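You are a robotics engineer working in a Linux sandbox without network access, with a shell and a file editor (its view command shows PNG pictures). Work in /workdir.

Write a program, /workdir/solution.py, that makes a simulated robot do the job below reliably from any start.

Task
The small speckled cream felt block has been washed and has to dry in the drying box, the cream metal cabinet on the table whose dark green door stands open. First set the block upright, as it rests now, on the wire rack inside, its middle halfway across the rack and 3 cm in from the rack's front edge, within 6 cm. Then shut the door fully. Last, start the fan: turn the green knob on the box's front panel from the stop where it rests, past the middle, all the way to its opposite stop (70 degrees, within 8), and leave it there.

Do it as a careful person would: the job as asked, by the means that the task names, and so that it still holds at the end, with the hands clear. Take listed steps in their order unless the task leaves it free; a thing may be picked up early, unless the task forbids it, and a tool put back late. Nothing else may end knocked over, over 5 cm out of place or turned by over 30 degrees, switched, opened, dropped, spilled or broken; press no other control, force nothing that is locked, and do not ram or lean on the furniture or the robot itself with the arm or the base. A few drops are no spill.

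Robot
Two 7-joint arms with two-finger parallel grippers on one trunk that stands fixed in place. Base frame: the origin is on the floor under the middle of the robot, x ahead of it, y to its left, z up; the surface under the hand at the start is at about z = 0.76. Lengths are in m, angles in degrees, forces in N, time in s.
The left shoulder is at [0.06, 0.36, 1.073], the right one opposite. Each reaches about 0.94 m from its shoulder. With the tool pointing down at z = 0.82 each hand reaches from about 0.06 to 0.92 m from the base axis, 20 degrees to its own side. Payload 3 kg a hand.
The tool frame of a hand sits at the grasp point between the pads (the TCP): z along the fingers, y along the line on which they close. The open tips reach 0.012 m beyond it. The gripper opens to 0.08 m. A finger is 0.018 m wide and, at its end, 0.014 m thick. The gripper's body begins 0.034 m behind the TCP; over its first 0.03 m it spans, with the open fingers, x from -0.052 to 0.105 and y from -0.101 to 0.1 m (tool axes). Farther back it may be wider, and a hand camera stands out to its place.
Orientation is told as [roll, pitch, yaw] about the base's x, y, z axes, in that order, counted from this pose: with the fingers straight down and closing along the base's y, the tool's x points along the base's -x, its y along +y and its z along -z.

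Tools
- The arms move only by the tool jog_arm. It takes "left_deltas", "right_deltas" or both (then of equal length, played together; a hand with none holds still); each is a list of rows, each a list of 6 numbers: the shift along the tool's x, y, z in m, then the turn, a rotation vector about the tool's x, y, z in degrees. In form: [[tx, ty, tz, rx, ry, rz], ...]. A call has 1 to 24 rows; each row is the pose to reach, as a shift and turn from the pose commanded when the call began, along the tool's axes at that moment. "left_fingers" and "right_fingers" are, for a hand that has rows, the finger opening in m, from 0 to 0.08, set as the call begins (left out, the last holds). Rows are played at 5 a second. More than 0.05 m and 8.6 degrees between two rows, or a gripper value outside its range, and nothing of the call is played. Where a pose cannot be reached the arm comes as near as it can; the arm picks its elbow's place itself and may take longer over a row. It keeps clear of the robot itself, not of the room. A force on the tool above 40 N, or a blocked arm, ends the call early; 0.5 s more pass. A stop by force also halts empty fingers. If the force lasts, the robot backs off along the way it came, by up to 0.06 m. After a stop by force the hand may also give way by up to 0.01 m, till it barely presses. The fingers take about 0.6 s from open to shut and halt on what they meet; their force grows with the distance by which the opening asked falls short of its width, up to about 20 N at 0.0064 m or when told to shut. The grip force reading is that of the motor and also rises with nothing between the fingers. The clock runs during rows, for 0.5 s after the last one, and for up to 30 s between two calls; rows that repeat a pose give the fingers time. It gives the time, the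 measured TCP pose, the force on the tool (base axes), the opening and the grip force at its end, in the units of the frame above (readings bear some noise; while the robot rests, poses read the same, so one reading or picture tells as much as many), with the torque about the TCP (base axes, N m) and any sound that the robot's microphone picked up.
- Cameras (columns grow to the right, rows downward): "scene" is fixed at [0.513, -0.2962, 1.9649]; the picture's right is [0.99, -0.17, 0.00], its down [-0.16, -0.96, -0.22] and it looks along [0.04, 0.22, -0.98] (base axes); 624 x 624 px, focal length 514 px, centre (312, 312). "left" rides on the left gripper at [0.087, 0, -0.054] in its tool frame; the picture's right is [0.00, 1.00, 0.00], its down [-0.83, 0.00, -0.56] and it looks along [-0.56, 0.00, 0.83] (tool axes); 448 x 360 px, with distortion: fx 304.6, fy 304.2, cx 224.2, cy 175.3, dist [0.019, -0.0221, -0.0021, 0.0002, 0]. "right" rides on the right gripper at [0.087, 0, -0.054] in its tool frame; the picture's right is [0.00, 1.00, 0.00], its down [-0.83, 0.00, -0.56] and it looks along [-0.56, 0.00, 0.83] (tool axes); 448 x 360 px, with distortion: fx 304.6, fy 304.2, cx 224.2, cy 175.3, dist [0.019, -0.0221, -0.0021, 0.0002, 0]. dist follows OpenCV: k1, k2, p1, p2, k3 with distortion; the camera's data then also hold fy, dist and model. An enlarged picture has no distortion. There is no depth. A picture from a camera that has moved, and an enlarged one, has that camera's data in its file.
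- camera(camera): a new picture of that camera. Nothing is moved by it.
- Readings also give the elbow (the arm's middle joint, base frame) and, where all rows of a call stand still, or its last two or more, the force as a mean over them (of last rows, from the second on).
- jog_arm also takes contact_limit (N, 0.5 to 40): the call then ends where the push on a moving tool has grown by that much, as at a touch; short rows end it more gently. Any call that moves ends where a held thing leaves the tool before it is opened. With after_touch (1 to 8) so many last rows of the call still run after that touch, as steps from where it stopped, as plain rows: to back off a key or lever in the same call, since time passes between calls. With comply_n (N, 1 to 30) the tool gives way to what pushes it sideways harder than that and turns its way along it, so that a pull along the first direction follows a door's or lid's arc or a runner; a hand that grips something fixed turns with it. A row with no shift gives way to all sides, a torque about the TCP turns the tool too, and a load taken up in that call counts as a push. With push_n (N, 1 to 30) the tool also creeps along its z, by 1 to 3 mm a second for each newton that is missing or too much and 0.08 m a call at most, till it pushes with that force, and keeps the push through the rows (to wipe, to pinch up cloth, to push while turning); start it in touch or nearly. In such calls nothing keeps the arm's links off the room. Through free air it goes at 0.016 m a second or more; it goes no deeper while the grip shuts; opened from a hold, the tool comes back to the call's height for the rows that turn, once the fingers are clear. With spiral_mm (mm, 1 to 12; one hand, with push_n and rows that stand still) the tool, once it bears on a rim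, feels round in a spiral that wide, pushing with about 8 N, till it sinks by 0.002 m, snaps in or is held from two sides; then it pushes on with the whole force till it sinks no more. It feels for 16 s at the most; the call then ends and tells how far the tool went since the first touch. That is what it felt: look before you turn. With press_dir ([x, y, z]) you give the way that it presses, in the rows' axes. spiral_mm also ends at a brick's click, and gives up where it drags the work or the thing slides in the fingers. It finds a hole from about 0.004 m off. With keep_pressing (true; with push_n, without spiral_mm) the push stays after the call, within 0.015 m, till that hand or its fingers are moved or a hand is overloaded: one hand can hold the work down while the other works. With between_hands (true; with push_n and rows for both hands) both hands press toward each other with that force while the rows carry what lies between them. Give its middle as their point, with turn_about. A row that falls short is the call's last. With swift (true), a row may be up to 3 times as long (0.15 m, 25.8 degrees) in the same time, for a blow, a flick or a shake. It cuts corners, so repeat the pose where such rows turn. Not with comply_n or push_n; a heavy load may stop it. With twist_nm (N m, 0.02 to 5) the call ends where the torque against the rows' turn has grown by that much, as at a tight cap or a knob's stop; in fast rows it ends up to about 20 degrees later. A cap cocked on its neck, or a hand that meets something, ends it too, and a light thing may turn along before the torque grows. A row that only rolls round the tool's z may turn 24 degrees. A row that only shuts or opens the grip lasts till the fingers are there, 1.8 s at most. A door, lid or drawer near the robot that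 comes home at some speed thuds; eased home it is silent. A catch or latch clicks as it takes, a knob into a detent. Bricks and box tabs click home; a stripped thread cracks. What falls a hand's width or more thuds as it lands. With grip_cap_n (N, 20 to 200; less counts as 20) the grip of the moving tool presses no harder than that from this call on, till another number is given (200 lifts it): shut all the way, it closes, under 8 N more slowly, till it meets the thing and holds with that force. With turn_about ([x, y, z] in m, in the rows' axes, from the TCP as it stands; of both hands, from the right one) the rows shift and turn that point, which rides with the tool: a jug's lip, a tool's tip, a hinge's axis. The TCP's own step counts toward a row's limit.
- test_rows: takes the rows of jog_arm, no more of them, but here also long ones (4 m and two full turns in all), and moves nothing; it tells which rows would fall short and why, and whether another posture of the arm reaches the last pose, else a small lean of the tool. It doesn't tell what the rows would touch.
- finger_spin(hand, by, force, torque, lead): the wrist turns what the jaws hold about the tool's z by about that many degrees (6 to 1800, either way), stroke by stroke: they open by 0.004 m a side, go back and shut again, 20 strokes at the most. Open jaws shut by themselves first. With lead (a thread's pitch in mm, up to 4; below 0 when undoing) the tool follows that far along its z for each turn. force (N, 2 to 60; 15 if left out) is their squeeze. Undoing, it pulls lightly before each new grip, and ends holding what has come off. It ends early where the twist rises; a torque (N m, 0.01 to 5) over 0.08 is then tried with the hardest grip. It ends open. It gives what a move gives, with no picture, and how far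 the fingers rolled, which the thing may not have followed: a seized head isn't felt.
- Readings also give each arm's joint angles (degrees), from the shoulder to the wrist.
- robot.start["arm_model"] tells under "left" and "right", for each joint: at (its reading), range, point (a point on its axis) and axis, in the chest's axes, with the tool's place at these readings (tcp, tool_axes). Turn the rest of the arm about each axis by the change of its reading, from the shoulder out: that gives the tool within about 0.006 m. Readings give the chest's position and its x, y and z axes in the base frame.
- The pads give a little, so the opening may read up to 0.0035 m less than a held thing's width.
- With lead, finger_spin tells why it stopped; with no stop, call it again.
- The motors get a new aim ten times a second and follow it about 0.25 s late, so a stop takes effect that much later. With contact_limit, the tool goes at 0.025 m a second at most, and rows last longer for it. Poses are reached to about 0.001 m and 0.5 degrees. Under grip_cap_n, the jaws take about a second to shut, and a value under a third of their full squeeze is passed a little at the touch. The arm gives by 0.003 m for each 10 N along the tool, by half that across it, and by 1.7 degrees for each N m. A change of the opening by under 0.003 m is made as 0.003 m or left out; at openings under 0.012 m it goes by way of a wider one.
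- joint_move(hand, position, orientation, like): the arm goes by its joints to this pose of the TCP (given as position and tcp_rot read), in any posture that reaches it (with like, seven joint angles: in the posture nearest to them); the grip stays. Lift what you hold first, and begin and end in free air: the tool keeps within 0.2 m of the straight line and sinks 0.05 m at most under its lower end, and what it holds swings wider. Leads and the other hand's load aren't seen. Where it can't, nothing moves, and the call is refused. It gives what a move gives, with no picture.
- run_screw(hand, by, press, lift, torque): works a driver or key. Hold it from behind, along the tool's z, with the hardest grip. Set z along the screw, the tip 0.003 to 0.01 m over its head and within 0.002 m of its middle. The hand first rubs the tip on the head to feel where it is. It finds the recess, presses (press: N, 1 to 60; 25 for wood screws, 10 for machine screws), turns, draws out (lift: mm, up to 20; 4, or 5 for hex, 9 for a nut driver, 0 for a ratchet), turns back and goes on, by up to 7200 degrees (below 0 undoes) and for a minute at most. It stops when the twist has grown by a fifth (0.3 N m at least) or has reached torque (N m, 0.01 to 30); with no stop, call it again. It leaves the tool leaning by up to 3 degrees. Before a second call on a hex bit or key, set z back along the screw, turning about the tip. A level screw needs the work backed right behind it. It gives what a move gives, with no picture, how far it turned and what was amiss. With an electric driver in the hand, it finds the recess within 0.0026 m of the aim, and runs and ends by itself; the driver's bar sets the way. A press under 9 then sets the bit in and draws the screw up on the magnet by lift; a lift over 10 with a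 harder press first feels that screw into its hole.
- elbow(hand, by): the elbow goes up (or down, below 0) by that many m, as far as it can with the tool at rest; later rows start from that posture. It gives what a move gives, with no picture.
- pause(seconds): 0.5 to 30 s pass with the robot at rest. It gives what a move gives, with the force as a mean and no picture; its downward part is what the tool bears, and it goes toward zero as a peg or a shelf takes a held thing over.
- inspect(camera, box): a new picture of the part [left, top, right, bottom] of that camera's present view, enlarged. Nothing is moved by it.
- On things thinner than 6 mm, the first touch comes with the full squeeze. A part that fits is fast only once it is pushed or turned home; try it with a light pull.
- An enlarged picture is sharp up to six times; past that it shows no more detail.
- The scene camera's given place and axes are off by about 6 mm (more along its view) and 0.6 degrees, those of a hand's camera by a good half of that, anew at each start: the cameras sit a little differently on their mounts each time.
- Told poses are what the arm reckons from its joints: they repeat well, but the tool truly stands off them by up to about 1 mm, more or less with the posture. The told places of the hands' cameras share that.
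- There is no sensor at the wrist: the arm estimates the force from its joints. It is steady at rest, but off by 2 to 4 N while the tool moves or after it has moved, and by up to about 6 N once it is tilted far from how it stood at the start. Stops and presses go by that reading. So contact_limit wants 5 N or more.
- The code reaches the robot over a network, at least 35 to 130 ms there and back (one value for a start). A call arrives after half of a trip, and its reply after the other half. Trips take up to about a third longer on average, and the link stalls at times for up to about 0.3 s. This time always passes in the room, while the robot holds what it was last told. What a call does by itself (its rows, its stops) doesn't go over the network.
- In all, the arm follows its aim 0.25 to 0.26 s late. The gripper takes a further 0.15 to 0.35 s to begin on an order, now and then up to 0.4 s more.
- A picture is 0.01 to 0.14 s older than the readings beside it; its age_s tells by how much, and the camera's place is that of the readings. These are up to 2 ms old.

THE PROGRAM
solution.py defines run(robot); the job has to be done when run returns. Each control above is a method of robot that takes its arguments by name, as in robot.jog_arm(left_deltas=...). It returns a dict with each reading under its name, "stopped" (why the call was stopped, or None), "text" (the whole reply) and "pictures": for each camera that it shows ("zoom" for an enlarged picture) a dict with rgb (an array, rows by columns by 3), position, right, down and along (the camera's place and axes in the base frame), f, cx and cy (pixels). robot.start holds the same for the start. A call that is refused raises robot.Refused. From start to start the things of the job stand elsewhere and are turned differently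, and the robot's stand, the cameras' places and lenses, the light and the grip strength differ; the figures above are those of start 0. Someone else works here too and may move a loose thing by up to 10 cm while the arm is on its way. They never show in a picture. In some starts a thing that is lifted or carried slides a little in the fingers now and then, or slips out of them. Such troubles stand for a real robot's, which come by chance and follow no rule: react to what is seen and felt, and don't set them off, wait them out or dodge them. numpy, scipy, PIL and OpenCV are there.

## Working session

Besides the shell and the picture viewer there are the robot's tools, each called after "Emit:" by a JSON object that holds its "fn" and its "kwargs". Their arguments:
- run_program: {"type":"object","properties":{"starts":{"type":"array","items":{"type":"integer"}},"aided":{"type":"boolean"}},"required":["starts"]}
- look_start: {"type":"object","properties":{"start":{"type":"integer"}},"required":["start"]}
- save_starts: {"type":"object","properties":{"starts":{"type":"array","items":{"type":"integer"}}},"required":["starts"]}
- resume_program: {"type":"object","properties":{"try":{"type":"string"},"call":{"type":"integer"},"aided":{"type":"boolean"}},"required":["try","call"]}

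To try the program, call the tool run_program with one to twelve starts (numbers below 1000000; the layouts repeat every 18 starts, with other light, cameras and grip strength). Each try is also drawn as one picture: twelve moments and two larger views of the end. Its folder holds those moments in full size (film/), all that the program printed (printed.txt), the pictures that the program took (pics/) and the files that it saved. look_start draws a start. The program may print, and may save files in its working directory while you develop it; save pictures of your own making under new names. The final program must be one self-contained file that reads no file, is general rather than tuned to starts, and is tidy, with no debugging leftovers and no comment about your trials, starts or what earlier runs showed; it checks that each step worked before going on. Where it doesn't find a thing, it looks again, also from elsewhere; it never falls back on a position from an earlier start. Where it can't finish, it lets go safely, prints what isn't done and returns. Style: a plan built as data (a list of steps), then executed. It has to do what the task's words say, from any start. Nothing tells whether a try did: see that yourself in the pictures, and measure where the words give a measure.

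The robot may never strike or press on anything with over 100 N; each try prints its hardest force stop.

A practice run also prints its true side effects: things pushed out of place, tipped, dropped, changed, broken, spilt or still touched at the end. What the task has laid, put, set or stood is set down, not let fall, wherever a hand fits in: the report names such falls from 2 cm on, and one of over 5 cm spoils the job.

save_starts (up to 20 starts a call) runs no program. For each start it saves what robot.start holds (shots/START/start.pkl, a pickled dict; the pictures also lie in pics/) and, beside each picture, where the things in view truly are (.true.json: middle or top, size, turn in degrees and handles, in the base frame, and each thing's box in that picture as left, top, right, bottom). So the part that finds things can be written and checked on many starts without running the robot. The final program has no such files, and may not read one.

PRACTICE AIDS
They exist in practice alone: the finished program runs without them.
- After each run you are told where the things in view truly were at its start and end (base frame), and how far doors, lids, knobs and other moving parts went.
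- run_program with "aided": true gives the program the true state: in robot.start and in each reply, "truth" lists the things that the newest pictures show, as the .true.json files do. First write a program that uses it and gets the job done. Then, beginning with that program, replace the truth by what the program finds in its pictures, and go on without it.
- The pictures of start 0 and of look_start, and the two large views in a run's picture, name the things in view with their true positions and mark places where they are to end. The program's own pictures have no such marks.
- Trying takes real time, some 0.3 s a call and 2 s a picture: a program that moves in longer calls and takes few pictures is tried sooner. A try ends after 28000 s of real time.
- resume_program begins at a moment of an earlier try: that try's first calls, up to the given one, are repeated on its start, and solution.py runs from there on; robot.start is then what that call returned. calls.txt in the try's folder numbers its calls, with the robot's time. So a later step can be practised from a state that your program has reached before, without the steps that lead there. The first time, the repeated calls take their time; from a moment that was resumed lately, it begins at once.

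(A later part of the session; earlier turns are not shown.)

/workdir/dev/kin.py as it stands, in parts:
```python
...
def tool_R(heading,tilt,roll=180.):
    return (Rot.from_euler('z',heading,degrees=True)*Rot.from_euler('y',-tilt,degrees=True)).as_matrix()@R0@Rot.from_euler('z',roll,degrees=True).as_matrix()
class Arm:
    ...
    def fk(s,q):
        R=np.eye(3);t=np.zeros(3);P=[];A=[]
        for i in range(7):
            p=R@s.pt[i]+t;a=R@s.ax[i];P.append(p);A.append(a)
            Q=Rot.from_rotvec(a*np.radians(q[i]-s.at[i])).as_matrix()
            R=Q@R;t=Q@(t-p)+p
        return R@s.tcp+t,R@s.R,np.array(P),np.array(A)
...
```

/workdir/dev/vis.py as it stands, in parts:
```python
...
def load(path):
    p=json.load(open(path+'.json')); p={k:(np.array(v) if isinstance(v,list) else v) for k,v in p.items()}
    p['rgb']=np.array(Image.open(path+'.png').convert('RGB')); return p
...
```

View /workdir/pics/m.png

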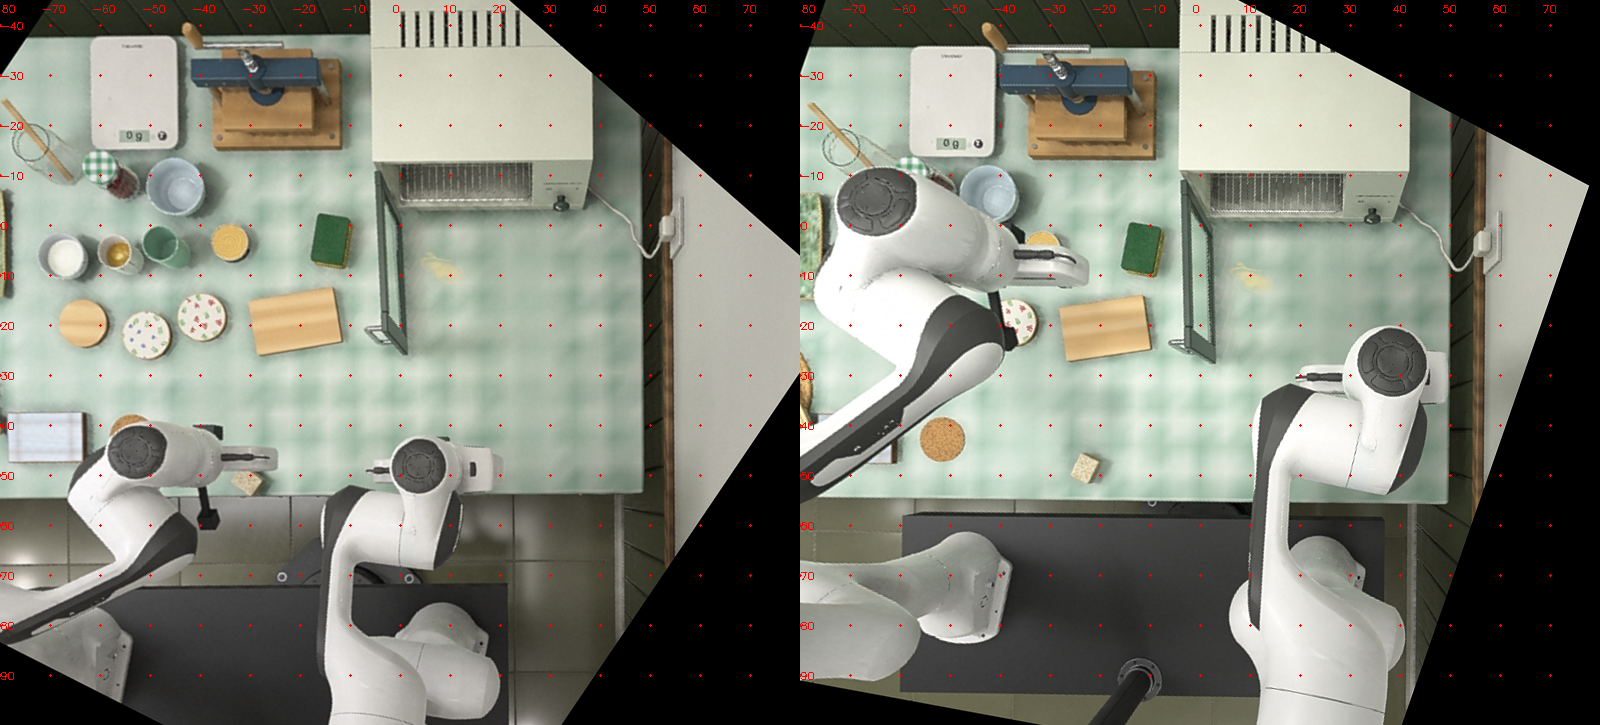

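```bash
cd /workdir/dev; cat > coll.py <<'E'
# offline clearance model (development only)
import numpy as np, pickle
from kin import *
from scipy.optimize import least_squares
d0=pickle.load(open('/workdir/shots/0/start.pkl','rb'))
ARM={h:Arm(d0,h) for h in ('left','right')}
def spheres(q,hand='right',opening=0.08):
    x,R,P,A=ARM[hand].fk(q)
    sg=1 if hand=='right' else -1
    S=[]
    W=P[4];z5=A[4]*sg;y5=A[5]*(1 if hand=='right' else 1)
    for y,z,r in [(0,0,.055),(0.03,0,.055),(0.08,0,.052),(0,-0.22,.06),(0,-0.30,.06),(0.05,-0.18,.045),(0.08,-0.14,.035),(0.09,-0.10,.035),(0.095,-0.05,.035)]:
        S.append(('l5',W+y*y5+z*z5,r))
    for y in (-0.06,0,0.06): S.append(('elbow',P[3]+y*A[3],0.062))
    for t in (0.3,0.6,0.9): S.append(('upper',P[0]+t*(P[2]-P[0]),0.065))
    for z in (-0.24,-0.21,-0.18,-0.15,-0.12): S.append(('l7',x+R[:,2]*z,0.047))
    S.append(('l6',0.5*(W+x-0.207*R[:,2]),0.05))
    for y in np.linspace(-0.083,0.083,7):
        S.append(('hand',x+R@[0,y,-0.052],0.019));S.append(('hand',x+R@[0,y,-0.09],0.021))
    for y in (-0.012,0.012):
        for z in (-0.05,-0.077): S.append(('black',x+R@[-0.046,y,z],0.009))
    S.append(('cam',x+R@[0.094,0,-0.066],0.021))
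    return [s[0] for s in S],np.array([s[1] for s in S]),np.array([s[2] for s in S])
def sdbox(P,lo,hi):
    q=np.maximum(np.array(lo)-P,P-np.array(hi));return np.linalg.norm(np.maximum(q,0),axis=1)+np.minimum(q.max(1),0)
def clear(q,piv,door=88,hand='right',detail=False):
    N,C,r=spheres(q,hand);P=C-[piv[0],piv[1],0.76]
    D={'table':P[:,2],'wall':P[:,1]+0.52,
       'top':sdbox(P,[.014,-.37,.228],[.3,0,.24]),'left':sdbox(P,[.014,-.008,0],[.3,0,.24]),'panel':sdbox(P,[.014,-.37,0],[.3,-.268,.24]),'floor':sdbox(P,[.014,-.37,0],[.3,0,.036])}
    t=np.radians(door);Q=np.c_[P@[-np.sin(t),-np.cos(t),0],P@[-np.cos(t),np.sin(t),0],P[:,2]]
    D['door']=sdbox(Q,[0,-.012,.016],[.274,0.001,.238]);D['handle']=sdbox(Q,[.248,0,.05],[.26,.042,.2])
    if detail: return {k:(round(float((v-r).min()),3),N[int((v-r).argmin())]) for k,v in D.items() if (v-r).min()<detail}
    return np.concatenate([v-r for v in D.values()])
def solve(p,R,q0,hand='right',piv=None,door=88,margin=12):
    a=ARM[hand]
    def f(q):
        x,Q,P,A=a.fk(q)
        lim=np.maximum(0,margin-np.minimum(q-a.rng[:,0],a.rng[:,1]-q))
        r=[(x-p)*300,Rot.from_matrix(R@Q.T).as_rotvec()*100,lim*0.02,[q[2]*0.002]]
        if piv is not None: r.append(np.maximum(0,0.04-clear(q,piv,door,hand))*3)
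        return np.concatenate(r)
    s=least_squares(f,np.clip(q0,a.rng[:,0]+2,a.rng[:,1]-2),bounds=(a.rng[:,0]+1,a.rng[:,1]-1),max_nfev=100)
    return s.x,np.linalg.norm(s.fun[:6])/300
PIVS=[(0.896,-0.082),(0.846,-0.032),(0.746,-0.132),(0.746,-0.332),(0.796,-0.382),(0.896,-0.282)]
E
cat > t2.py <<'E'
from coll import *
np.set_printoptions(precision=3,suppress=True,linewidth=170)
for tilt,head in ((40,15),(42,10)):
  for piv in PIVS:
    q=np.array([0,60,0,70,0,0,-170.])
    for name,off in (('place',(0.056,-0.138,0.821)),('lift',(0.056,-0.138,0.835)),('mouth',(-0.03,-0.16,0.835)),('stage',(-0.09,-0.2,0.779))):
        q,e=solve(np.array([*piv,0])+off,tool_R(head,tilt),q,piv=piv)
        print(tilt,head,piv,name,q.round(0),round(e,4),clear(q,piv,detail=0.04))
E
python3 t2.py
```

```text
40 15 (0.896, -0.082) place [   4.   85.   14.   31.  -10.   24. -187.] 0.0 {'top': (0.026, 'l7'), 'panel': (0.014, 'hand'), 'floor': (0.03, 'black'), 'door': (0.031, 'l5')}
40 15 (0.896, -0.082) lift [   3.   81.   14.   38.  -11.   23. -186.] 0.0 {'top': (0.017, 'l7'), 'panel': (0.014, 'hand'), 'door': (0.033, 'l5')}
40 15 (0.896, -0.082) mouth [ -12.   60.   21.   80.  -49.    5. -154.] 0.0 {'top': (0.024, 'cam'), 'panel': (0.039, 'hand')}
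40 15 (0.896, -0.082) stage [  -8.   58.    5.   87.  -73.   -9. -125.] 0.0 {'table': (0.019, 'black')}
40 15 (0.846, -0.032) place [  10.   67.    4.   65.   -3.    8. -182.] 0.0 {'top': (0.026, 'l7'), 'panel': (0.014, 'hand'), 'floor': (0.03, 'black'), 'door': (0.036, 'hand')}
40 15 (0.846, -0.032) lift [  10.   65.    4.   67.   -3.    8. -182.] 0.0 {'top': (0.017, 'l7'), 'panel': (0.014, 'hand'), 'door': (0.036, 'hand')}
40 15 (0.846, -0.032) mouth [   5.   51.    3.   94.  -38.   -5. -150.] 0.0 {'top': (0.024, 'cam'), 'panel': (0.039, 'hand')}
40 15 (0.846, -0.032) stage [   8.   50.   -1.  108.  -17.  -20. -169.] 0.0 {'table': (0.019, 'black')}
40 15 (0.746, -0.132) place [  -5.   50.    6.   98.  -47.   -9. -150.] 0.0 {'top': (0.026, 'l7'), 'panel': (0.014, 'hand'), 'floor': (0.03, 'black'), 'door': (0.036, 'hand')}
40 15 (0.746, -0.132) lift [  -6.   48.    8.  100.  -41.   -8. -155.] 0.0 {'top': (0.017, 'l7'), 'panel': (0.014, 'hand'), 'door': (0.036, 'hand')}
40 15 (0.746, -0.132) mouth [  -1.   38.    0.  122.  -28.  -21. -166.] 0.0 {'top': (0.024, 'cam'), 'panel': (0.039, 'hand')}
40 15 (0.746, -0.132) stage [ -18.   43.   17.  132.   -7.  -31. -197.] 0.0 {'table': (0.019, 'black')}
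40 15 (0.746, -0.332) place [ -43.   58.   33.   97.  -43.   -0. -183.] 0.0 {'top': (0.026, 'l7'), 'panel': (0.014, 'hand'), 'floor': (0.03, 'black'), 'door': (0.036, 'hand')}
40 15 (0.746, -0.332) lift [ -44.   56.   34.   98.  -43.    1. -183.] 0.0 {'top': (0.017, 'l7'), 'panel': (0.014, 'hand'), 'door': (0.036, 'hand')}
40 15 (0.746, -0.332) mouth [ -51.   47.   31.  114.  -54.   -9. -175.] 0.0 {'top': (0.024, 'cam'), 'panel': (0.039, 'hand')}
40 15 (0.746, -0.332) stage [ -46.   49.   16.  116.  -65.  -21. -166.] 0.0 {'table': (0.019, 'black')}
40 15 (0.796, -0.382) place [ -49.   72.   46.   79.  -52.   14. -189.] 0.0 {'top': (0.026, 'l7'), 'panel': (0.014, 'hand'), 'floor': (0.03, 'black'), 'door': (0.029, 'l5')}
40 15 (0.796, -0.382) lift [ -50.   71.   47.   80.  -51.   15. -189.] 0.0 {'top': (0.017, 'l7'), 'panel': (0.014, 'hand'), 'door': (0.029, 'l5')}
40 15 (0.796, -0.382) mouth [ -56.   56.   40.  103.  -38.    1. -196.] 0.0 {'top': (0.024, 'cam'), 'panel': (0.039, 'hand'), 'door': (0.037, 'l5')}
40 15 (0.796, -0.382) stage [ -63.   60.   38.  108.  -46.   -4. -197.] 0.0 {'table': (0.019, 'black')}
40 15 (0.896, -0.282) place [ -23.   87.   46.   39.  -40.   27. -196.] 0.0 {'top': (0.026, 'l7'), 'panel': (0.014, 'hand'), 'floor': (0.03, 'black'), 'door': (0.017, 'l5')}
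40 15 (0.896, -0.282) lift [ -24.   85.   47.   42.  -42.   28. -194.] 0.0 {'top': (0.017, 'l7'), 'panel': (0.014, 'hand'), 'door': (0.02, 'l5')}
40 15 (0.896, -0.282) mouth [ -43.   70.   45.   79.  -60.   14. -175.] 0.0 {'top': (0.024, 'cam'), 'panel': (0.039, 'hand')}
40 15 (0.896, -0.282) stage [ -40.   62.   30.   94.  -29.   -3. -197.] 0.0 {'table': (0.019, 'black')}
42 10 (0.896, -0.082) place [   4.   83.   13.   36.  -19.   20. -175.] 0.0 {'top': (0.032, 'l7'), 'left': (0.036, 'hand'), 'panel': (0.017, 'hand'), 'floor': (0.03, 'black'), 'door': (0.032, 'hand')}
42 10 (0.896, -0.082) lift [   3.   80.   12.   41.  -18.   19. -174.] 0.0 {'top': (0.02, 'cam'), 'left': (0.036, 'hand'), 'panel': (0.017, 'hand'), 'door': (0.032, 'hand')}
42 10 (0.896, -0.082) mouth [  -4.   58.   10.   81.  -50.    1. -142.] 0.0 {'top': (0.024, 'cam')}
42 10 (0.896, -0.082) stage [  -2.   60.    0.   74. -121.   -9.  -68.] 0.0 {'table': (0.016, 'black')}
42 10 (0.846, -0.032) place [  12.   67.    0.   66.  -13.    5. -166.] 0.0 {'top': (0.032, 'l7'), 'left': (0.036, 'hand'), 'panel': (0.017, 'hand'), 'floor': (0.03, 'black'), 'door': (0.032, 'hand')}
42 10 (0.846, -0.032) lift [  12.   65.   -0.   67.  -12.    6. -167.] 0.0 {'top': (0.02, 'cam'), 'left': (0.036, 'hand'), 'panel': (0.017, 'hand'), 'door': (0.032, 'hand')}
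42 10 (0.846, -0.032) mouth [   6.   52.   -0.   87.  -72.   -3. -111.] 0.0 {'top': (0.024, 'cam')}
42 10 (0.846, -0.032) stage [   2.   52.    5.   85. -147.   -1.  -39.] 0.0 {'table': (0.016, 'black')}
42 10 (0.746, -0.132) place [   4.   49.    0.  103.  -17.  -14. -168.] 0.0 {'top': (0.032, 'l7'), 'left': (0.036, 'hand'), 'panel': (0.017, 'hand'), 'floor': (0.03, 'black'), 'door': (0.032, 'hand')}
42 10 (0.746, -0.132) lift [   4.   47.   -0.  103.  -19.  -13. -166.] 0.0 {'top': (0.02, 'cam'), 'left': (0.036, 'hand'), 'panel': (0.017, 'hand'), 'door': (0.032, 'hand')}
42 10 (0.746, -0.132) mouth [  -0.   38.    5.  124.   -5.  -24. -183.] 0.0 {'top': (0.024, 'cam'), 'door': (0.04, 'l5')}
42 10 (0.746, -0.132) stage [ -16.   43.   17.  131.    0.  -32. -197.] 0.012 {'table': (0.022, 'black')}
42 10 (0.746, -0.332) place [ -36.   55.   24.   98.  -45.   -7. -172.] 0.0 {'top': (0.032, 'l7'), 'left': (0.036, 'hand'), 'panel': (0.017, 'hand'), 'floor': (0.03, 'black'), 'door': (0.032, 'hand')}
42 10 (0.746, -0.332) lift [ -37.   54.   25.   99.  -45.   -6. -172.] 0.0 {'top': (0.02, 'cam'), 'left': (0.036, 'hand'), 'panel': (0.017, 'hand'), 'door': (0.032, 'hand')}
42 10 (0.746, -0.332) mouth [ -46.   49.   28.   95. -137.   -9.  -84.] 0.0 {'top': (0.024, 'cam')}
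42 10 (0.746, -0.332) stage [ -64.   58.   40.  102. -152.   -3.  -85.] 0.0 {'table': (0.016, 'black')}
42 10 (0.796, -0.382) place [ -47.   70.   42.   80.  -57.    9. -177.] 0.0 {'top': (0.032, 'l7'), 'left': (0.036, 'hand'), 'panel': (0.017, 'hand'), 'floor': (0.03, 'black'), 'door': (0.031, 'l5')}
42 10 (0.796, -0.382) lift [ -48.   69.   43.   81.  -56.   10. -177.] 0.0 {'top': (0.02, 'cam'), 'left': (0.036, 'hand'), 'panel': (0.017, 'hand'), 'door': (0.031, 'l5')}
42 10 (0.796, -0.382) mouth [ -51.   54.   33.  103.  -44.   -5. -183.] 0.0 {'top': (0.024, 'cam'), 'door': (0.039, 'l5')}
42 10 (0.796, -0.382) stage [ -57.   58.   28.  104.  -66.  -11. -168.] 0.0 {'table': (0.016, 'black')}
42 10 (0.896, -0.282) place [ -24.   87.   47.   42.  -50.   23. -184.] 0.0 {'top': (0.032, 'l7'), 'left': (0.036, 'hand'), 'panel': (0.017, 'hand'), 'floor': (0.03, 'black'), 'door': (0.018, 'l5')}
42 10 (0.896, -0.282) lift [ -25.   85.   47.   44.  -51.   24. -183.] 0.0 {'top': (0.02, 'cam'), 'left': (0.036, 'hand'), 'panel': (0.017, 'hand'), 'door': (0.02, 'l5')}
42 10 (0.896, -0.282) mouth [ -34.   63.   31.   82.  -48.    4. -171.] 0.0 {'top': (0.024, 'cam')}
42 10 (0.896, -0.282) stage [ -35.   61.   23.   93.  -44.   -8. -175.] 0.0 {'table': (0.016, 'black')}
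```

```bash
cd /workdir; cat > dev/aid1.py <<'E'
import numpy as np, pickle, json
from scipy.spatial.transform import Rotation as Rot
from scipy.optimize import least_squares
R0=np.diag([-1.,1.,-1.])
def unit(v):
    v=np.asarray(v,float); return v/np.linalg.norm(v)
def rpy2R(rpy): return Rot.from_euler('xyz',rpy,degrees=True).as_matrix()@R0
def R2rpy(R): return Rot.from_matrix(R@R0).as_euler('xyz',degrees=True)
def tool_R(heading,tilt,roll=0.):
    return (Rot.from_euler('z',heading,degrees=True)*Rot.from_euler('y',-tilt,degrees=True)).as_matrix()@R0@Rot.from_euler('z',roll,degrees=True).as_matrix()
class Kin:
    def __init__(s,start,hand):
        m=start['arm_model'][hand]
        s.at=np.array(m['at']);s.rng=np.array(m['range']);s.pt=np.array(m['point'])+start['chest position'];s.ax=np.array([unit(a) for a in m['axis']])
        s.tcp=np.array(m['tcp'])+start['chest position'];s.R=np.array(m['tool_axes']).T
    def fk(s,q):
        R=np.eye(3);t=np.zeros(3);P=[];A=[]
        for i in range(7):
            p=R@s.pt[i]+t;a=R@s.ax[i];P.append(p);A.append(a)
            Q=Rot.from_rotvec(a*np.radians(q[i]-s.at[i])).as_matrix()
            R=Q@R;t=Q@(t-p)+p
        return R@s.tcp+t,R@s.R,np.array(P),np.array(A)
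    def ik(s,p,R,q0,w,margin=12):
        q0=np.array(q0,float)
        def f(q):
            x,Q,P,A=s.fk(q)
            lim=np.maximum(0,margin-np.minimum(q-s.rng[:,0],s.rng[:,1]-q))
            return np.concatenate([(x-p)*300,Rot.from_matrix(R@Q.T).as_rotvec()*100,lim*0.02,(q-q0)*np.array(w)*0.002])
        r=least_squares(f,np.clip(q0,s.rng[:,0]+2,s.rng[:,1]-2),bounds=(s.rng[:,0]+1,s.rng[:,1]-1),max_nfev=100)
        return r.x,np.linalg.norm(r.fun[:6])/300
class B:
    def __init__(s,robot):
        s.r=robot; s.s=robot.start; s.n=0; s.T={}; s.up(robot.start); s.cmd={h:s.pose(h) for h in ('left','right')}; s.log=[]
    def up(s,d):
        if 'right_position' in d: s.s=d
        for t in (d.get('truth') or []): s.T[t['name']]=t
        return d
    def pose(s,h): return np.array(s.s[h+'_position']),rpy2R(s.s[h+'_tcp_rot'])
    def note(s,h,tag,p,R):
        o=s.s;p0,Q=s.pose(h)
        extra=[l for l in o['text'].split('\n') if not l.startswith(('left_','right_','chest','time','right joints','left joints'))]
        print('%-8s t=%.1f'%(tag,o['time_s']),h,np.round(p,3),'err',np.round((p0-p)*1000,1),round(np.degrees(Rot.from_matrix(Q.T@R).magnitude()),1),np.round(o[h+'_joint angles']).astype(int),'F',o[h+'_force'],'T',o[h+'_wrist_torque'],'op',o[h+'_opening'],o[h+'_finger_force'],extra or '')
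        s.log.append((tag,h,o[h+'_joint angles'])); pickle.dump(s.log,open('log.pkl','wb'))
    def path(s,h,poses,tag='',step=0.03,ang=7,chunk=24,fingers=None,**kw):
        p0,Q=s.cmd[h]; rows=[]
        for p,R in poses:
            p=np.array(p,float); R=Q if R is None else R
            w=Rot.from_matrix(Q.T@R).as_rotvec()
            n=max(1,int(np.ceil(max(np.linalg.norm(p-p0)/step,np.degrees(np.linalg.norm(w))/ang))))
            rows+=[(p0+(p-p0)*(i+1)/n,Q@Rot.from_rotvec(w*(i+1)/n).as_matrix()) for i in range(n)]
            p0,Q=p,R
        if fingers is not None: kw[h+'_fingers']=fingers
        for k in range(0,len(rows),chunk):
            p0,Q=s.cmd[h]; part=rows[k:k+chunk]
            D=[[float(x) for x in np.r_[Q.T@(p-p0),Rot.from_matrix(Q.T@R).as_rotvec(degrees=True)]] for p,R in part]
            o=s.up(s.r.jog_arm(**{h+'_deltas':D},**kw))
            s.note(h,tag,*part[-1])
            m=s.pose(h)
            off=np.linalg.norm(m[0]-part[-1][0])>0.006 or Rot.from_matrix(m[1].T@part[-1][1]).magnitude()>0.04
            s.cmd[h]=m if (o['stopped'] or off or 'comply_n' in kw or 'push_n' in kw) else part[-1]
            if o['stopped']: break
        return o
    def move(s,h,p,R=None,tag='',**kw): return s.path(h,[(p,R)],tag,**kw)
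    def grip(s,h,w,n=1,**kw): return s.path(h,[s.cmd[h]]*n,'grip',fingers=w,**kw)
    def jmove(s,h,p,R,like,tag='jmove'):
        o=s.up(s.r.joint_move(hand=h,position=[float(x) for x in p],orientation=[float(x) for x in R2rpy(R)],like=[float(x) for x in like]))
        print('like',np.round(like));s.note(h,tag,p,R); s.cmd[h]=s.pose(h)
    def snap(s,cam,box=None):
        o=s.up(s.r.camera(camera=cam) if box is None else s.r.inspect(camera=cam,box=box))
        return o['pictures'][cam if box is None else 'zoom']
def wrap(a,m=360): return (a+m/2)%m-m/2
def run(robot):
    b=B(robot); K=Kin(robot.start,'right')
    O=np.array([*b.T['drying box door']['pivot'][:2],0.76])
    b.log.append(('O','O',O))
    b.move('left',[0.3,0.5,1.15],tag='park',step=0.045)
    b.snap('scene')
    blk=b.T['felt block']; c=np.array(blk['centre'])
    head=wrap(blk['yaw']-30,180)+30
    p,_=b.pose('right')
    b.path('right',[([p[0],p[1],max(p[2],1.07)],None),([c[0],c[1],1.07],tool_R(head,0)),(c+[0,0,0.12],None)],'hover',step=0.045,ang=8)
    b.snap('right'); print(b.T['felt block'],c)
    c=np.array(b.T['felt block']['centre']); head=wrap(b.T['felt block']['yaw']-head,180)+head
    b.path('right',[(c+[0,0,0.06],tool_R(head,0))],'near')
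    b.snap('right');b.snap('right',[124,100,324,260])
    b.move('right',c+[0,0,0.003],tag='down',step=0.015)
    b.grip('right',0.0); b.snap('right')
    b.move('right',c+[0,0,0.035],tag='lift',step=0.015)
    z=0.05
    b.path('right',[(O+[-0.38,0.15,z],tool_R(0,0)),(O+[-0.38,-0.2,z],None),(O+[-0.25,-0.21,z],None),(O+[-0.08,-0.2,z],tool_R(12,0))],'ferry',chunk=6)
    b.snap('right')
    b.move('right',O+[-0.08,-0.2,0.015],tag='set',step=0.01,contact_limit=6)
    b.grip('right',0.08)
    b.path('right',[(O+[-0.08,-0.2,0.06],None),(O+[-0.16,-0.22,0.2],None)],'up')
    b.snap('right'); blk=b.T['felt block']; c=np.array(blk['centre']); print(blk)
    R=tool_R(12,40,180)
    p=O+[-0.16,-0.22,0.33]
    b.move('right',p,tag='up')
    q,e=K.ik(c,R,[0,50,10,100,-40,-10,-165],[0,0,0.3,0,1,0,0])
    print('grasp posture',q.round(0),e)
    q,e=K.ik(p,R,q,[0,0,0.3,0,1,0,0])
    b.jmove('right',p,R,q)
    b.path('right',[(c-R[:,2]*0.09,R)],'pre',chunk=4)
    b.snap('right')
    g=c+[0,0,0.004]-0.008*unit([R[0,2],R[1,2],0])
    b.move('right',g,tag='in',step=0.015)
    b.grip('right',0.0); b.snap('right')
    b.path('right',[(g+[0,0,0.055],None),(O+[-0.05,-0.133,0.073],None)],'mouth',step=0.02,chunk=4)
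    b.snap('right')
    b.path('right',[(O+[0.054,-0.133,0.071],None)],'insert',step=0.02,chunk=3)
    b.snap('right')
    b.move('right',O+[0.054,-0.133,0.055],tag='place',step=0.005,contact_limit=6)
    b.grip('right',0.08); b.snap('right')
    b.path('right',[(O+[0.03,-0.135,0.08],None),(O+[-0.06,-0.15,0.1],None)],'out',step=0.02,chunk=4)
    b.snap('right'); print(b.T['felt block'])
    b.path('right',[(O+[-0.16,-0.2,0.2],None),(O+[-0.2,-0.2,0.33],None)],'out',chunk=4)
    def push(th,r=0.22,off=0.0,z=0.225):
        t=np.radians(th); tilt=40*min(1,max(0,1-th/88))
        lead=0.009*np.cos(np.radians(tilt))+0.012*np.sin(np.radians(tilt))
        return O+r*np.array([-np.sin(t),-np.cos(t),0])+(lead+off)*np.array([-np.cos(t),np.sin(t),0])+[0,0,z],tool_R(-th,tilt)
    p,R=push(88,off=0.025,z=0.32)
    q,e=K.ik(p,R,[20,30,0,100,0,50,90],[0,0,1,0,0,0,0])
    b.jmove('right',p,R,q)
    b.path('right',[push(88,off=0.025)],'door0',fingers=0.0)
    b.snap('right')
    for a in (88,66,44):
        b.path('right',[push(t) for t in np.arange(a,a-22,-4.)],'door'); b.snap('scene'); print(b.T['drying box door']['now'])
    b.path('right',[push(t) for t in np.arange(22,5,-3.)],'door'); b.snap('scene'); print(b.T['drying box door']['now'])
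    b.path('right',[push(3)],'door',step=0.003); b.snap('scene'); print(b.T['drying box door']['now'])
    b.path('right',[push(0,off=-0.012)],'shut',step=0.003,contact_limit=10); b.snap('scene'); print(b.T['drying box door'])
    b.path('right',[push(0,off=0.04),push(0,off=0.15,z=0.26)],'back',fingers=0.08); b.snap('scene'); print(b.T['drying box door'])
    b.snap('right')
    b.move('left',O+[-0.1,0.25,0.3],tool_R(-90,20),tag='look')
    b.snap('left');b.snap('left',[124,100,324,260])
E
cp dev/aid1.py solution.py
cat > dev/chk.py <<'E'
import sys,pickle
sys.path.insert(0,'/workdir/dev')
from coll import *
for run in sys.argv[1:]:
    L=pickle.load(open(run+'/log.pkl','rb'));O=None
    for tag,h,q in L:
        if tag=='O':O=q;continue
        if O is None: continue
        if tag.startswith(('door','shut')): continue
        c=clear(np.array(q),O,hand=h,detail=0.03,door=0 if tag.startswith(('back','k')) else 88)
        if c: print(run,tag,np.round(q).astype(int),c)
E
```

```text
(no output)
```

Emit:
{"fn": "run_program", "kwargs": {"starts": [5], "aided": true}}

```text
start 5: the program ran to its end; ended at 89 s after 68 calls; force stops 3, the hardest at 44 N; side effects: dryer door is still touched; felt block was let fall 3 cm into its place; picture: runs/004_start5/film.png
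truly, at the start (base frame, m): felt block middle [0.417, 0.081, 0.774], turned -66.0 degrees; drying box rack top [0.97, -0.17, 0.802], turned -90.0 degrees; drying box door middle [0.702, -0.042, 0.887], turned to 88.0 degrees (shut 0.0, open 110.0); drying box knob middle [0.844, -0.354, 0.84], turned to -35.0 degrees (shut -35.0, open 35.0); drying box plug middle [0.77, -0.548, 0.92], turned 180.0 degrees; wooden plaque middle [0.645, 0.17, 0.768], turned -81.0 degrees; drying box cord middle [0.821, -0.49, 0.791]; sponge middle [0.8, 0.095, 0.776]; berry coaster middle [0.655, 0.355, 0.767], turned -10.0 degrees; wax tin middle [0.8, 0.295, 0.77], turned -90.0 degrees
truly, at the end (base frame, m): felt block middle [0.835, -0.176, 0.774], turned 180.0 degrees; drying box rack top [0.97, -0.17, 0.802], turned -90.0 degrees; drying box door middle [0.798, -0.168, 0.887], turned to 21.5 degrees (shut 0.0, open 110.0); drying box knob middle [0.844, -0.354, 0.84], turned to -35.0 degrees (shut -35.0, open 35.0); wax tin middle [0.8, 0.295, 0.77], turned -90.0 degrees; wooden plaque middle [0.645, 0.17, 0.768], turned -81.0 degrees; sponge middle [0.8, 0.095, 0.776]; drying box plug middle [0.77, -0.548, 0.92], turned 180.0 degrees; mixing cup middle [0.782, 0.408, 0.795], turned -90.0 degrees; berry coaster middle [0.655, 0.355, 0.767], turned -10.0 degrees; press screw middle [1.07, 0.219, 0.963], turned to 0.0 degrees (shut 0.0, open 1620.0); drying box cord middle [0.821, -0.49, 0.791]; bead bowl middle [0.9, 0.39, 0.783], turned -90.0 degrees; drying box fan middle [1.111, -0.165, 0.895], turned to 0.0 degrees (shut 0.0, open 360.0); press ram middle [1.07, 0.2, 0.861], slid to 0.0 (shut 0.0, open 0.036); press plate middle [1.07, 0.2, 0.829], slid to -0.0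 (shut 0.0, open 0.014)
truly, parts that move: drying box door turns from 0 (shut) to 110 (open) degrees: 88 at the start, 21.5 to 88 on the way, 21.5 at the end; drying box knob turns from -35 (shut) to 35 (open) degrees: -35 at the start, -35 to -35 on the way, -35 at the end; drying box fan turns from 0 (shut) to 360 (open) degrees: 0 at the start, 0 to 0 on the way, 0 at the end; press plate slides from 0 (shut) to 14 (open) mm: -0 at the start, -0 to -0 on the way, -0 at the end; press ram slides from 0 (shut) to 36 (open) mm: 0 at the start, 0 to 0 on the way, 0 at the end; press screw turns from 0 (shut) to 1620 (open) degrees: 0 at the start, 0 to 0 on the way, 0 at the end
0.1] 0.4 [ 65  26 -43 105  10  56  86] F [0.2, 1.6, -0.1] T [0.01, 0.0, -0.14] op 0.0 26.3 
64.5
door     t=75.3 right [ 0.679 -0.176  0.985] err [-0.3  0.1 -0.2] 0.4 [ 61  25 -44 110   0  43  66] F [-0.5, 1.2, 0.1] T [-0.01, -0.04, -0.17] op 0.0 26.9 
42.1
door     t=77.4 right [ 0.744 -0.227  0.985] err [-0.1  0.3  0.4] 0.3 [ 49  28 -39 110  -3  25  43] F [0.0, 1.3, 0.0] T [0.01, 0.03, -0.03] op 0.0 26.7 
24.0
door     t=78.9 right [ 0.805 -0.249  0.985] err [-53.4  17.9  -1. ] 13.1 [ 46  28 -37 110  -2  21  37] F [-5.2, 2.0, -0.6] T [0.25, -0.14, -0.1] op 0.0 0.1 ['stops so far: 1, the hardest at 42 N', 'stopped in row 4 (right hand): the force on the tool passed its limit at 42 N (the readings are from after the stop); the commanded pose is now the measured one']
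21.9
door     t=80.8 right [ 0.82  -0.251  0.985] err [-67.5  19.1  -1.2] 15.3 [ 45  27 -36 111  -3  19  35] F [-6.0, 0.2, 3.5] T [0.29, 0.02, -0.12] op 0.0004 0.9 ['stops so far: 2, the hardest at 44 N', 'stopped in row 6 (right hand): the force on the tool passed its limit at 44 N (the readings are from after the stop); the commanded pose is now the measured one']
21.6
shut     t=82.1 right [ 0.821 -0.247  0.985] err [-68.4  15.1  -1. ] 13.2 [ 45  27 -35 111  -3  19  34] F [-3.3, 0.5, 2.3] T [0.25, 0.2, -0.05] op 0.0 0.4 ['stops so far: 2, the hardest at 44 N', "stopped in row 3 (right hand): the force on the tool changed by as much as was asked; the commanded pose now lies on the row's line, as far along as the tool got"]
{'name': 'drying box door', 'centre': [0.797, -0.168, 0.887], 'handles': [[0.719, -0.255, 0.887]], 'moves': 'turns', 'axis': [0.0, 0.0, -1.0], 'pivot': [0.846, -0.032, 0.776], 'now': 21.6, 'shut_open': [0.0, 110.0]}
back     t=83.6 right [ 0.681 -0.252  1.02 ] err [ 72.3  31.6 -37.6] 12.2 [ 43  27 -33 113  -3  14  30] F [-4.0, -3.2, 0.1] T [0.43, 0.02, -0.1] op 0.0164 1.7 ['stops so far: 3, the hardest at 44 N', 'stopped in row 3 (right hand): the force on the tool passed its limit at 40 N (the readings are from after the stop); the commanded pose is now the measured one']
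{'name': 'drying box door', 'centre': [0.798, -0.168, 0.887], 'handles': [[0.719, -0.255, 0.887]], 'moves': 'turns', 'axis': [0.0, 0.0, -1.0], 'pivot': [0.846, -0.032, 0.776], 'now': 21.5, 'shut_open': [0.0, 110.0]}
look     t=88.2 left [0.746 0.218 1.06 ] err [-0.4 -0.4 -0.6] 0.2 [ 28  29 -27  84  35  72 -98] F [-0.4, 0.8, -0.4] T [-0.1, -0.01, 0.09] op 0.08 0.0 ['stops so far: 3, the hardest at 44 N']
```

```bash
cd /workdir; cut -c1-330 runs/004_start5/printed.txt | head -75; python3 dev/chk.py runs/004_start5; ls runs/004_start5/pics/*.png
```

```text
park     t=2.8 left [0.3  0.5  1.15] err [ 0.1 -0.2 -0.6] 0.3 [ -2 -57 -20 150 -16  85 -12] F [-0.7, -1.1, -0.9] T [0.11, -0.05, 0.07] op 0.08 0.0 
hover    t=7.8 right [0.417 0.081 0.894] err [-0.3  0.9  0. ] 0.1 [ 31  19  21 123 -10  40 -56] F [-0.3, 1.3, 1.6] T [0.05, -0.14, 0.06] op 0.08 0.1 
{'name': 'felt block', 'centre': [0.417, 0.081, 0.774], 'size': [0.05, 0.04, 0.028], 'yaw': -66.0, 'tilt': 0, 'foot_top_z': [0.76, 0.788]} [0.417 0.081 0.774]
near     t=9.1 right [0.417 0.081 0.834] err [0.5 0.7 0.4] 0.2 [ 32  26  18 123 -15  33 -53] F [-1.2, 1.1, 1.4] T [0.11, -0.11, -0.02] op 0.08 0.2 
down     t=10.9 right [0.417 0.081 0.777] err [0.4 0.5 0.3] 0.2 [ 35  34  15 121 -18  27 -50] F [-0.8, 1.0, 1.1] T [0.12, -0.12, 0.17] op 0.08 0.1 
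grip     t=13.0 right [0.417 0.081 0.777] err [0.4 0.4 0.4] 0.2 [ 34  34  15 121 -18  27 -50] F [-0.7, 1.2, 1.1] T [0.12, -0.12, 0.17] op 0.0394 33.3 
lift     t=14.4 right [0.417 0.081 0.809] err [0.1 0.2 0.6] 0.1 [ 33  30  17 122 -17  30 -52] F [-0.2, 0.0, -1.3] T [0.27, -0.04, -0.02] op 0.0394 33.7 
ferry    t=16.3 right [0.434 0.094 0.809] err [ 0.2 -0.2  0.2] 0.6 [ 41  31   9 118 -10  32 -17] F [-1.0, 0.6, 0.8] T [0.11, -0.1, 0.0] op 0.0394 33.6 
ferry    t=18.2 right [0.452 0.107 0.81 ] err [ 0.8 -0.2  0.2] 0.4 [ 49  33   0 113   0  34  16] F [-0.6, 0.4, -0.9] T [0.06, 0.01, 0.06] op 0.0394 33.2 
ferry    t=20.2 right [0.466 0.089 0.81 ] err [0.  0.4 0. ] 0.3 [ 54  33  -6 114   6  33  44] F [-0.3, 1.7, 0.0] T [0.08, 0.06, -0.01] op 0.0394 33.7 
ferry    t=22.1 right [ 0.466 -0.086  0.81 ] err [-0.4  0.1  0.4] 0.2 [ 42  20  -7 139   7  22  29] F [-0.2, 1.4, 0.0] T [-0.01, 0.16, 0.07] op 0.0394 33.3 
ferry    t=24.1 right [ 0.492 -0.234  0.81 ] err [ 0.1 -0.4  0.8] 0.2 [ 28  16 -10 146   8  18  10] F [-1.5, 1.3, -0.7] T [0.02, -0.08, -0.04] op 0.0394 33.5 
ferry    t=25.9 right [ 0.653 -0.239  0.81 ] err [ 1.1 -0.5  0.2] 0.2 [ 21  33 -10 114  10  34   1] F [-2.5, 0.2, 0.7] T [0.12, -0.27, 0.02] op 0.0394 34.0 
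ferry    t=27.5 right [ 0.766 -0.232  0.81 ] err [-0.5  0.5 -0.2] 0.2 [16 49 -7 84  8 47 -6] F [-0.6, 0.3, -0.6] T [0.18, -0.06, -0.12] op 0.0394 33.9 
set      t=30.1 right [ 0.766 -0.232  0.775] err [ 0.7 -0.2  2.4] 0.1 [16 53 -7 83  8 45 -6] F [-0.2, 0.1, 0.8] T [0.19, -0.04, 0.1] op 0.0394 33.4 ["stopped in row 4 (right hand): the force on the tool changed by as much as was asked; the commanded pose now lies on the row's line, as far along as the tool got"]
grip     t=31.3 right [ 0.767 -0.232  0.777] err [-0.1  0.2  0. ] 0.0 [16 53 -7 83  8 45 -6] F [-0.2, 0.3, 0.7] T [0.19, -0.04, 0.09] op 0.0796 0.1 
up       t=33.6 right [ 0.686 -0.252  0.96 ] err [-0.8  0.9 -0.6] 0.1 [ 18  22  -9 106   4  52  -5] F [0.5, 1.1, 0.5] T [0.05, 0.05, 0.09] op 0.0796 0.1 
{'name': 'felt block', 'centre': [0.765, -0.232, 0.774], 'size': [0.05, 0.04, 0.028], 'yaw': -168.0, 'tilt': 0, 'foot_top_z': [0.76, 0.788]}
up       t=35.4 right [ 0.686 -0.252  1.09 ] err [-1.   1.5 -0.5] 0.0 [18 15 -9 97  2 69 -4] F [0.6, 0.5, -0.8] T [0.1, 0.11, 0.1] op 0.0796 0.1 
grasp posture [  18.   54.  -16.  103.  -39.  -20. -138.] 7.481277036783082e-08
like [  21.   19.  -17.   91. -163.  -32.  -16.]
jmove    t=40.4 right [ 0.686 -0.252  1.09 ] err [ 0.4 -0.4 -0.2] 0.1 [  23   19  -19   90 -161  -32  -18] F [0.6, 1.1, 1.2] T [0.25, 0.14, -0.22] op 0.0796 0.0 
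pre      t=41.9 right [ 0.696 -0.249  0.98 ] err [-0.9  0.1  0.4] 0.2 [  19   25  -18  100 -143  -20  -37] F [0.5, 0.5, 0.6] T [0.17, 0.12, -0.15] op 0.0796 0.0 
pre      t=43.5 right [ 0.706 -0.245  0.87 ] err [-0.8  0.2  0. ] 0.1 [   0   35    4  101 -141   -6  -46] F [0.6, 0.2, 0.4] T [0.18, 0.13, -0.01] op 0.0796 0.1 
pre      t=44.3 right [ 0.708 -0.244  0.843] err [-0.9 -0.3  0.5] 0.1 [  -3   38    8  100 -143   -3  -47] F [-0.2, 0.7, 0.9] T [0.15, -0.02, -0.13] op 0.0796 0.0 
in       t=46.4 right [ 0.757 -0.234  0.778] err [-1.3 -0.3  0.6] 0.1 [   1   53    4   84 -138   -5  -50] F [-0.6, -0.8, -0.3] T [0.38, -0.14, -0.07] op 0.0796 0.0 
grip     t=48.1 right [ 0.757 -0.234  0.778] err [-0.8 -0.2 -0.1] 0.1 [   1   53    4   84 -138   -5  -50] F [-0.2, 0.1, 0.4] T [0.28, 0.11, -0.04] op 0.0394 33.8 
mouth    t=49.9 right [ 0.767 -0.216  0.833] err [-0.9  0.4 -0.4] 0.1 [  13   50  -11   82 -130  -13  -48] F [0.1, -0.4, -0.4] T [0.34, -0.12, -0.02] op 0.0394 33.9 
mouth    t=51.2 right [ 0.796 -0.165  0.833] err [-1.   0.5 -0.8] 0.1 [  29   63  -33   63 -123  -25  -34] F [0.7, -0.2, 0.6] T [0.22, 0.04, -0.07] op 0.0394 33.9 
insert   t=52.5 right [ 0.848 -0.165  0.832] err [-31.1   0.1   0.1] 0.1 [  25   73  -34   42 -134  -33  -18] F [-0.7, 0.2, -0.3] T [0.14, -0.03, -0.17] op 0.0394 33.8 ['right hand out of reach, approached as far as the arm can: row 2 (row 2: joint 6 at its end (1 is at the shoulder); short by 0.013 m and 0.0 degrees)']
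insert   t=53.5 right [ 0.9   -0.165  0.831] err [-81.5  -0.4   1.7] 0.1 [  23   74  -28   38 -144  -33  -12] F [-0.6, -0.1, -0.4] T [0.27, -0.13, -0.16] op 0.0394 33.8 ['right hand out of reach, approached as far as the arm can: row 1 (row 1: joint 6 at its end (1 is at the shoulder); short by 0.047 m and 0.0 degrees)']
place    t=54.9 right [ 0.9   -0.165  0.815] err [-79.5  -0.9  16.9] 0.5 [  20   74  -20   35 -155  -33   -7] F [0.1, -0.2, 0.5] T [0.22, 0.14, -0.08] op 0.0394 33.6 ['right hand out of reach, approached as far as the arm can: row 2 (row 2: joint 6 at its end (1 is at the shoulder); short by 0.007 m and 0.0 degrees)']
grip     t=56.4 right [ 0.82  -0.166  0.832] err [ 0.1 -0.1 -0.3] 0.1 [  20   74  -20   35 -155  -33   -7] F [0.0, -0.3, 0.4] T [0.24, 0.1, -0.1] op 0.0796 0.1 
out      t=57.4 right [ 0.858 -0.17   0.844] err [-36.5   3.6 -12.5] 0.1 [  20   75  -21   33 -155  -34   -6] F [-0.3, 0.4, 0.7] T [0.1, 0.07, -0.22] op 0.0796 0.0 ['right hand out of reach, approached as far as the arm can: row 1 (row 1: joint 6 at its end (1 is at the shoulder); short by 0.018 m and 0.0 degrees)']
out      t=58.2 right [ 0.786 -0.182  0.86 ] err [ 37.2  15.  -26.4] 0.5 [  20   75  -21   32 -155  -34   -6] F [-0.7, 1.5, 0.1] T [0.04, -0.04, -0.21] op 0.0796 0.1 ['right hand out of reach, approached as far as the arm can: row 1 (row 1: joint 6 at its end (1 is at the shoulder); short by 0.023 m and 0.0 degrees)']
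{'name': 'felt block', 'centre': [0.83, -0.163, 0.774], 'size': [0.05, 0.04, 0.028], 'yaw': -168.0, 'tilt': 0, 'foot_top_z': [0.76, 0.788]}
out      t=60.1 right [ 0.745 -0.204  0.906] err [-0.5 -0.8  0.3] 0.3 [  20   40  -15   87 -142  -16  -34] F [0.2, 0.2, 0.4] T [0.2, 0.17, -0.13] op 0.0796 0.0 
out      t=62.3 right [ 0.678 -0.232  0.986] err [ 0.4 -0.9 -1.1] 0.3 [  23   22  -19  103 -145  -18  -34] F [-0.4, 1.2, 0.6] T [0.17, -0.04, -0.06] op 0.0796 0.0 
out      t=63.9 right [ 0.646 -0.232  1.09 ] err [ 0.2 -1.5 -0.4] 0.4 [  46   14  -42  101 -155  -29  -22] F [0.4, 0.7, 0.3] T [0.24, -0.01, -0.15] op 0.0796 0.0 
like [ 68.  27. -45.  88.  20.  73. 108.]
jmove    t=69.7 right [ 0.625 -0.006  1.08 ] err [ 0.5  0.4 -0.4] 0.2 [ 66  27 -42  88  18  72 110] F [0.9, -0.1, -0.1] T [0.19, 0.17, -0.03] op 0.0796 0.0 
door0    t=71.2 right [ 0.625 -0.006  0.985] err [-0.4 -0.3  0.3] 0.1 [ 65  31 -39  96  22  61 107] F [-1.2, 1.5, 0.0] T [0.0, -0.07, 0.09] op 0.0 26.6 
door     t=73.3 right [ 0.638 -0.104  0.985] err [-1.1  0.3  0.1] 0.4 [ 65  26 -43 105  10  56  86] F [0.2, 1.6, -0.1] T [0.01, 0.0, -0.14] op 0.0 26.3 
64.5
door     t=75.3 right [ 0.679 -0.176  0.985] err [-0.3  0.1 -0.2] 0.4 [ 61  25 -44 110   0  43  66] F [-0.5, 1.2, 0.1] T [-0.01, -0.04, -0.17] op 0.0 26.9 
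42.1
door     t=77.4 right [ 0.744 -0.227  0.985] err [-0.1  0.3  0.4] 0.3 [ 49  28 -39 110  -3  25  43] F [0.0, 1.3, 0.0] T [0.01, 0.03, -0.03] op 0.0 26.7 
24.0
door     t=78.9 right [ 0.805 -0.249  0.985] err [-53.4  17.9  -1. ] 13.1 [ 46  28 -37 110  -2  21  37] F [-5.2, 2.0, -0.6] T [0.25, -0.14, -0.1] op 0.0 0.1 ['stops so far: 1, the hardest at 42 N', 'stopped in row 4 (right hand): the force on the tool passed its limit at 42 N (the readings are from after the stop); the commanded
21.9
door     t=80.8 right [ 0.82  -0.251  0.985] err [-67.5  19.1  -1.2] 15.3 [ 45  27 -36 111  -3  19  35] F [-6.0, 0.2, 3.5] T [0.29, 0.02, -0.12] op 0.0004 0.9 ['stops so far: 2, the hardest at 44 N', 'stopped in row 6 (right hand): the force on the tool passed its limit at 44 N (the readings are from after the stop); the command
21.6
shut     t=82.1 right [ 0.821 -0.247  0.985] err [-68.4  15.1  -1. ] 13.2 [ 45  27 -35 111  -3  19  34] F [-3.3, 0.5, 2.3] T [0.25, 0.2, -0.05] op 0.0 0.4 ['stops so far: 2, the hardest at 44 N', "stopped in row 3 (right hand): the force on the tool changed by as much as was asked; the commanded pose now lies on the row's line, 
{'name': 'drying box door', 'centre': [0.797, -0.168, 0.887], 'handles': [[0.719, -0.255, 0.887]], 'moves': 'turns', 'axis': [0.0, 0.0, -1.0], 'pivot': [0.846, -0.032, 0.776], 'now': 21.6, 'shut_open': [0.0, 110.0]}
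back     t=83.6 right [ 0.681 -0.252  1.02 ] err [ 72.3  31.6 -37.6] 12.2 [ 43  27 -33 113  -3  14  30] F [-4.0, -3.2, 0.1] T [0.43, 0.02, -0.1] op 0.0164 1.7 ['stops so far: 3, the hardest at 44 N', 'stopped in row 3 (right hand): the force on the tool passed its limit at 40 N (the readings are from after the stop); the command
{'name': 'drying box door', 'centre': [0.798, -0.168, 0.887], 'handles': [[0.719, -0.255, 0.887]], 'moves': 'turns', 'axis': [0.0, 0.0, -1.0], 'pivot': [0.846, -0.032, 0.776], 'now': 21.5, 'shut_open': [0.0, 110.0]}
look     t=88.2 left [0.746 0.218 1.06 ] err [-0.4 -0.4 -0.6] 0.2 [ 28  29 -27  84  35  72 -98] F [-0.4, 0.8, -0.4] T [-0.1, -0.01, 0.09] op 0.08 0.0 ['stops so far: 3, the hardest at 44 N']
runs/004_start5 in [   1   53    4   84 -138   -5  -50] {'table': (0.018, 'black')}
runs/004_start5 grip [   1   53    4   84 -138   -5  -50] {'table': (0.018, 'black')}
runs/004_start5 mouth [  29   63  -33   63 -123  -25  -34] {'door': (0.024, 'hand')}
runs/004_start5 insert [  25   73  -34   42 -134  -33  -18] {'top': (0.027, 'cam'), 'door': (0.025, 'hand')}
runs/004_start5 insert [  23   74  -28   38 -144  -33  -12] {'top': (0.025, 'cam'), 'door': (0.024, 'hand')}
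runs/004_start5 place [  20   74  -20   35 -155  -33   -7] {'top': (0.026, 'cam'), 'door': (0.026, 'hand')}
runs/004_start5 grip [  20   74  -20   35 -155  -33   -7] {'top': (0.025, 'cam'), 'door': (0.026, 'hand')}
runs/004_start5 out [  20   75  -21   33 -155  -34   -6] {'top': (0.025, 'cam'), 'door': (0.026, 'hand')}
runs/004_start5 out [  20   75  -21   32 -155  -34   -6] {'top': (0.023, 'cam'), 'door': (0.026, 'hand')}
runs/004_start5/pics/000_left.png
runs/004_start5/pics/000_right.png
runs/004_start5/pics/000_scene.png
runs/004_start5/pics/002_scene.png
runs/004_start5/pics/004_right.png
runs/004_start5/pics/007_right.png
runs/004_start5/pics/008_zoom.png
runs/004_start5/pics/012_right.png
runs/004_start5/pics/023_right.png
runs/004_start5/pics/028_right.png
runs/004_start5/pics/036_right.png
runs/004_start5/pics/040_right.png
runs/004_start5/pics/043_right.png
runs/004_start5/pics/047_right.png
runs/004_start5/pics/050_right.png
runs/004_start5/pics/054_right.png
runs/004_start5/pics/062_right.png
runs/004_start5/pics/064_scene.png
runs/004_start5/pics/066_scene.png
runs/004_start5/pics/068_scene.png
runs/004_start5/pics/070_scene.png
runs/004_start5/pics/072_scene.png
runs/004_start5/pics/074_scene.png
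runs/004_start5/pics/076_scene.png
runs/004_start5/pics/077_right.png
runs/004_start5/pics/079_left.png
runs/004_start5/pics/080_zoom.png
```

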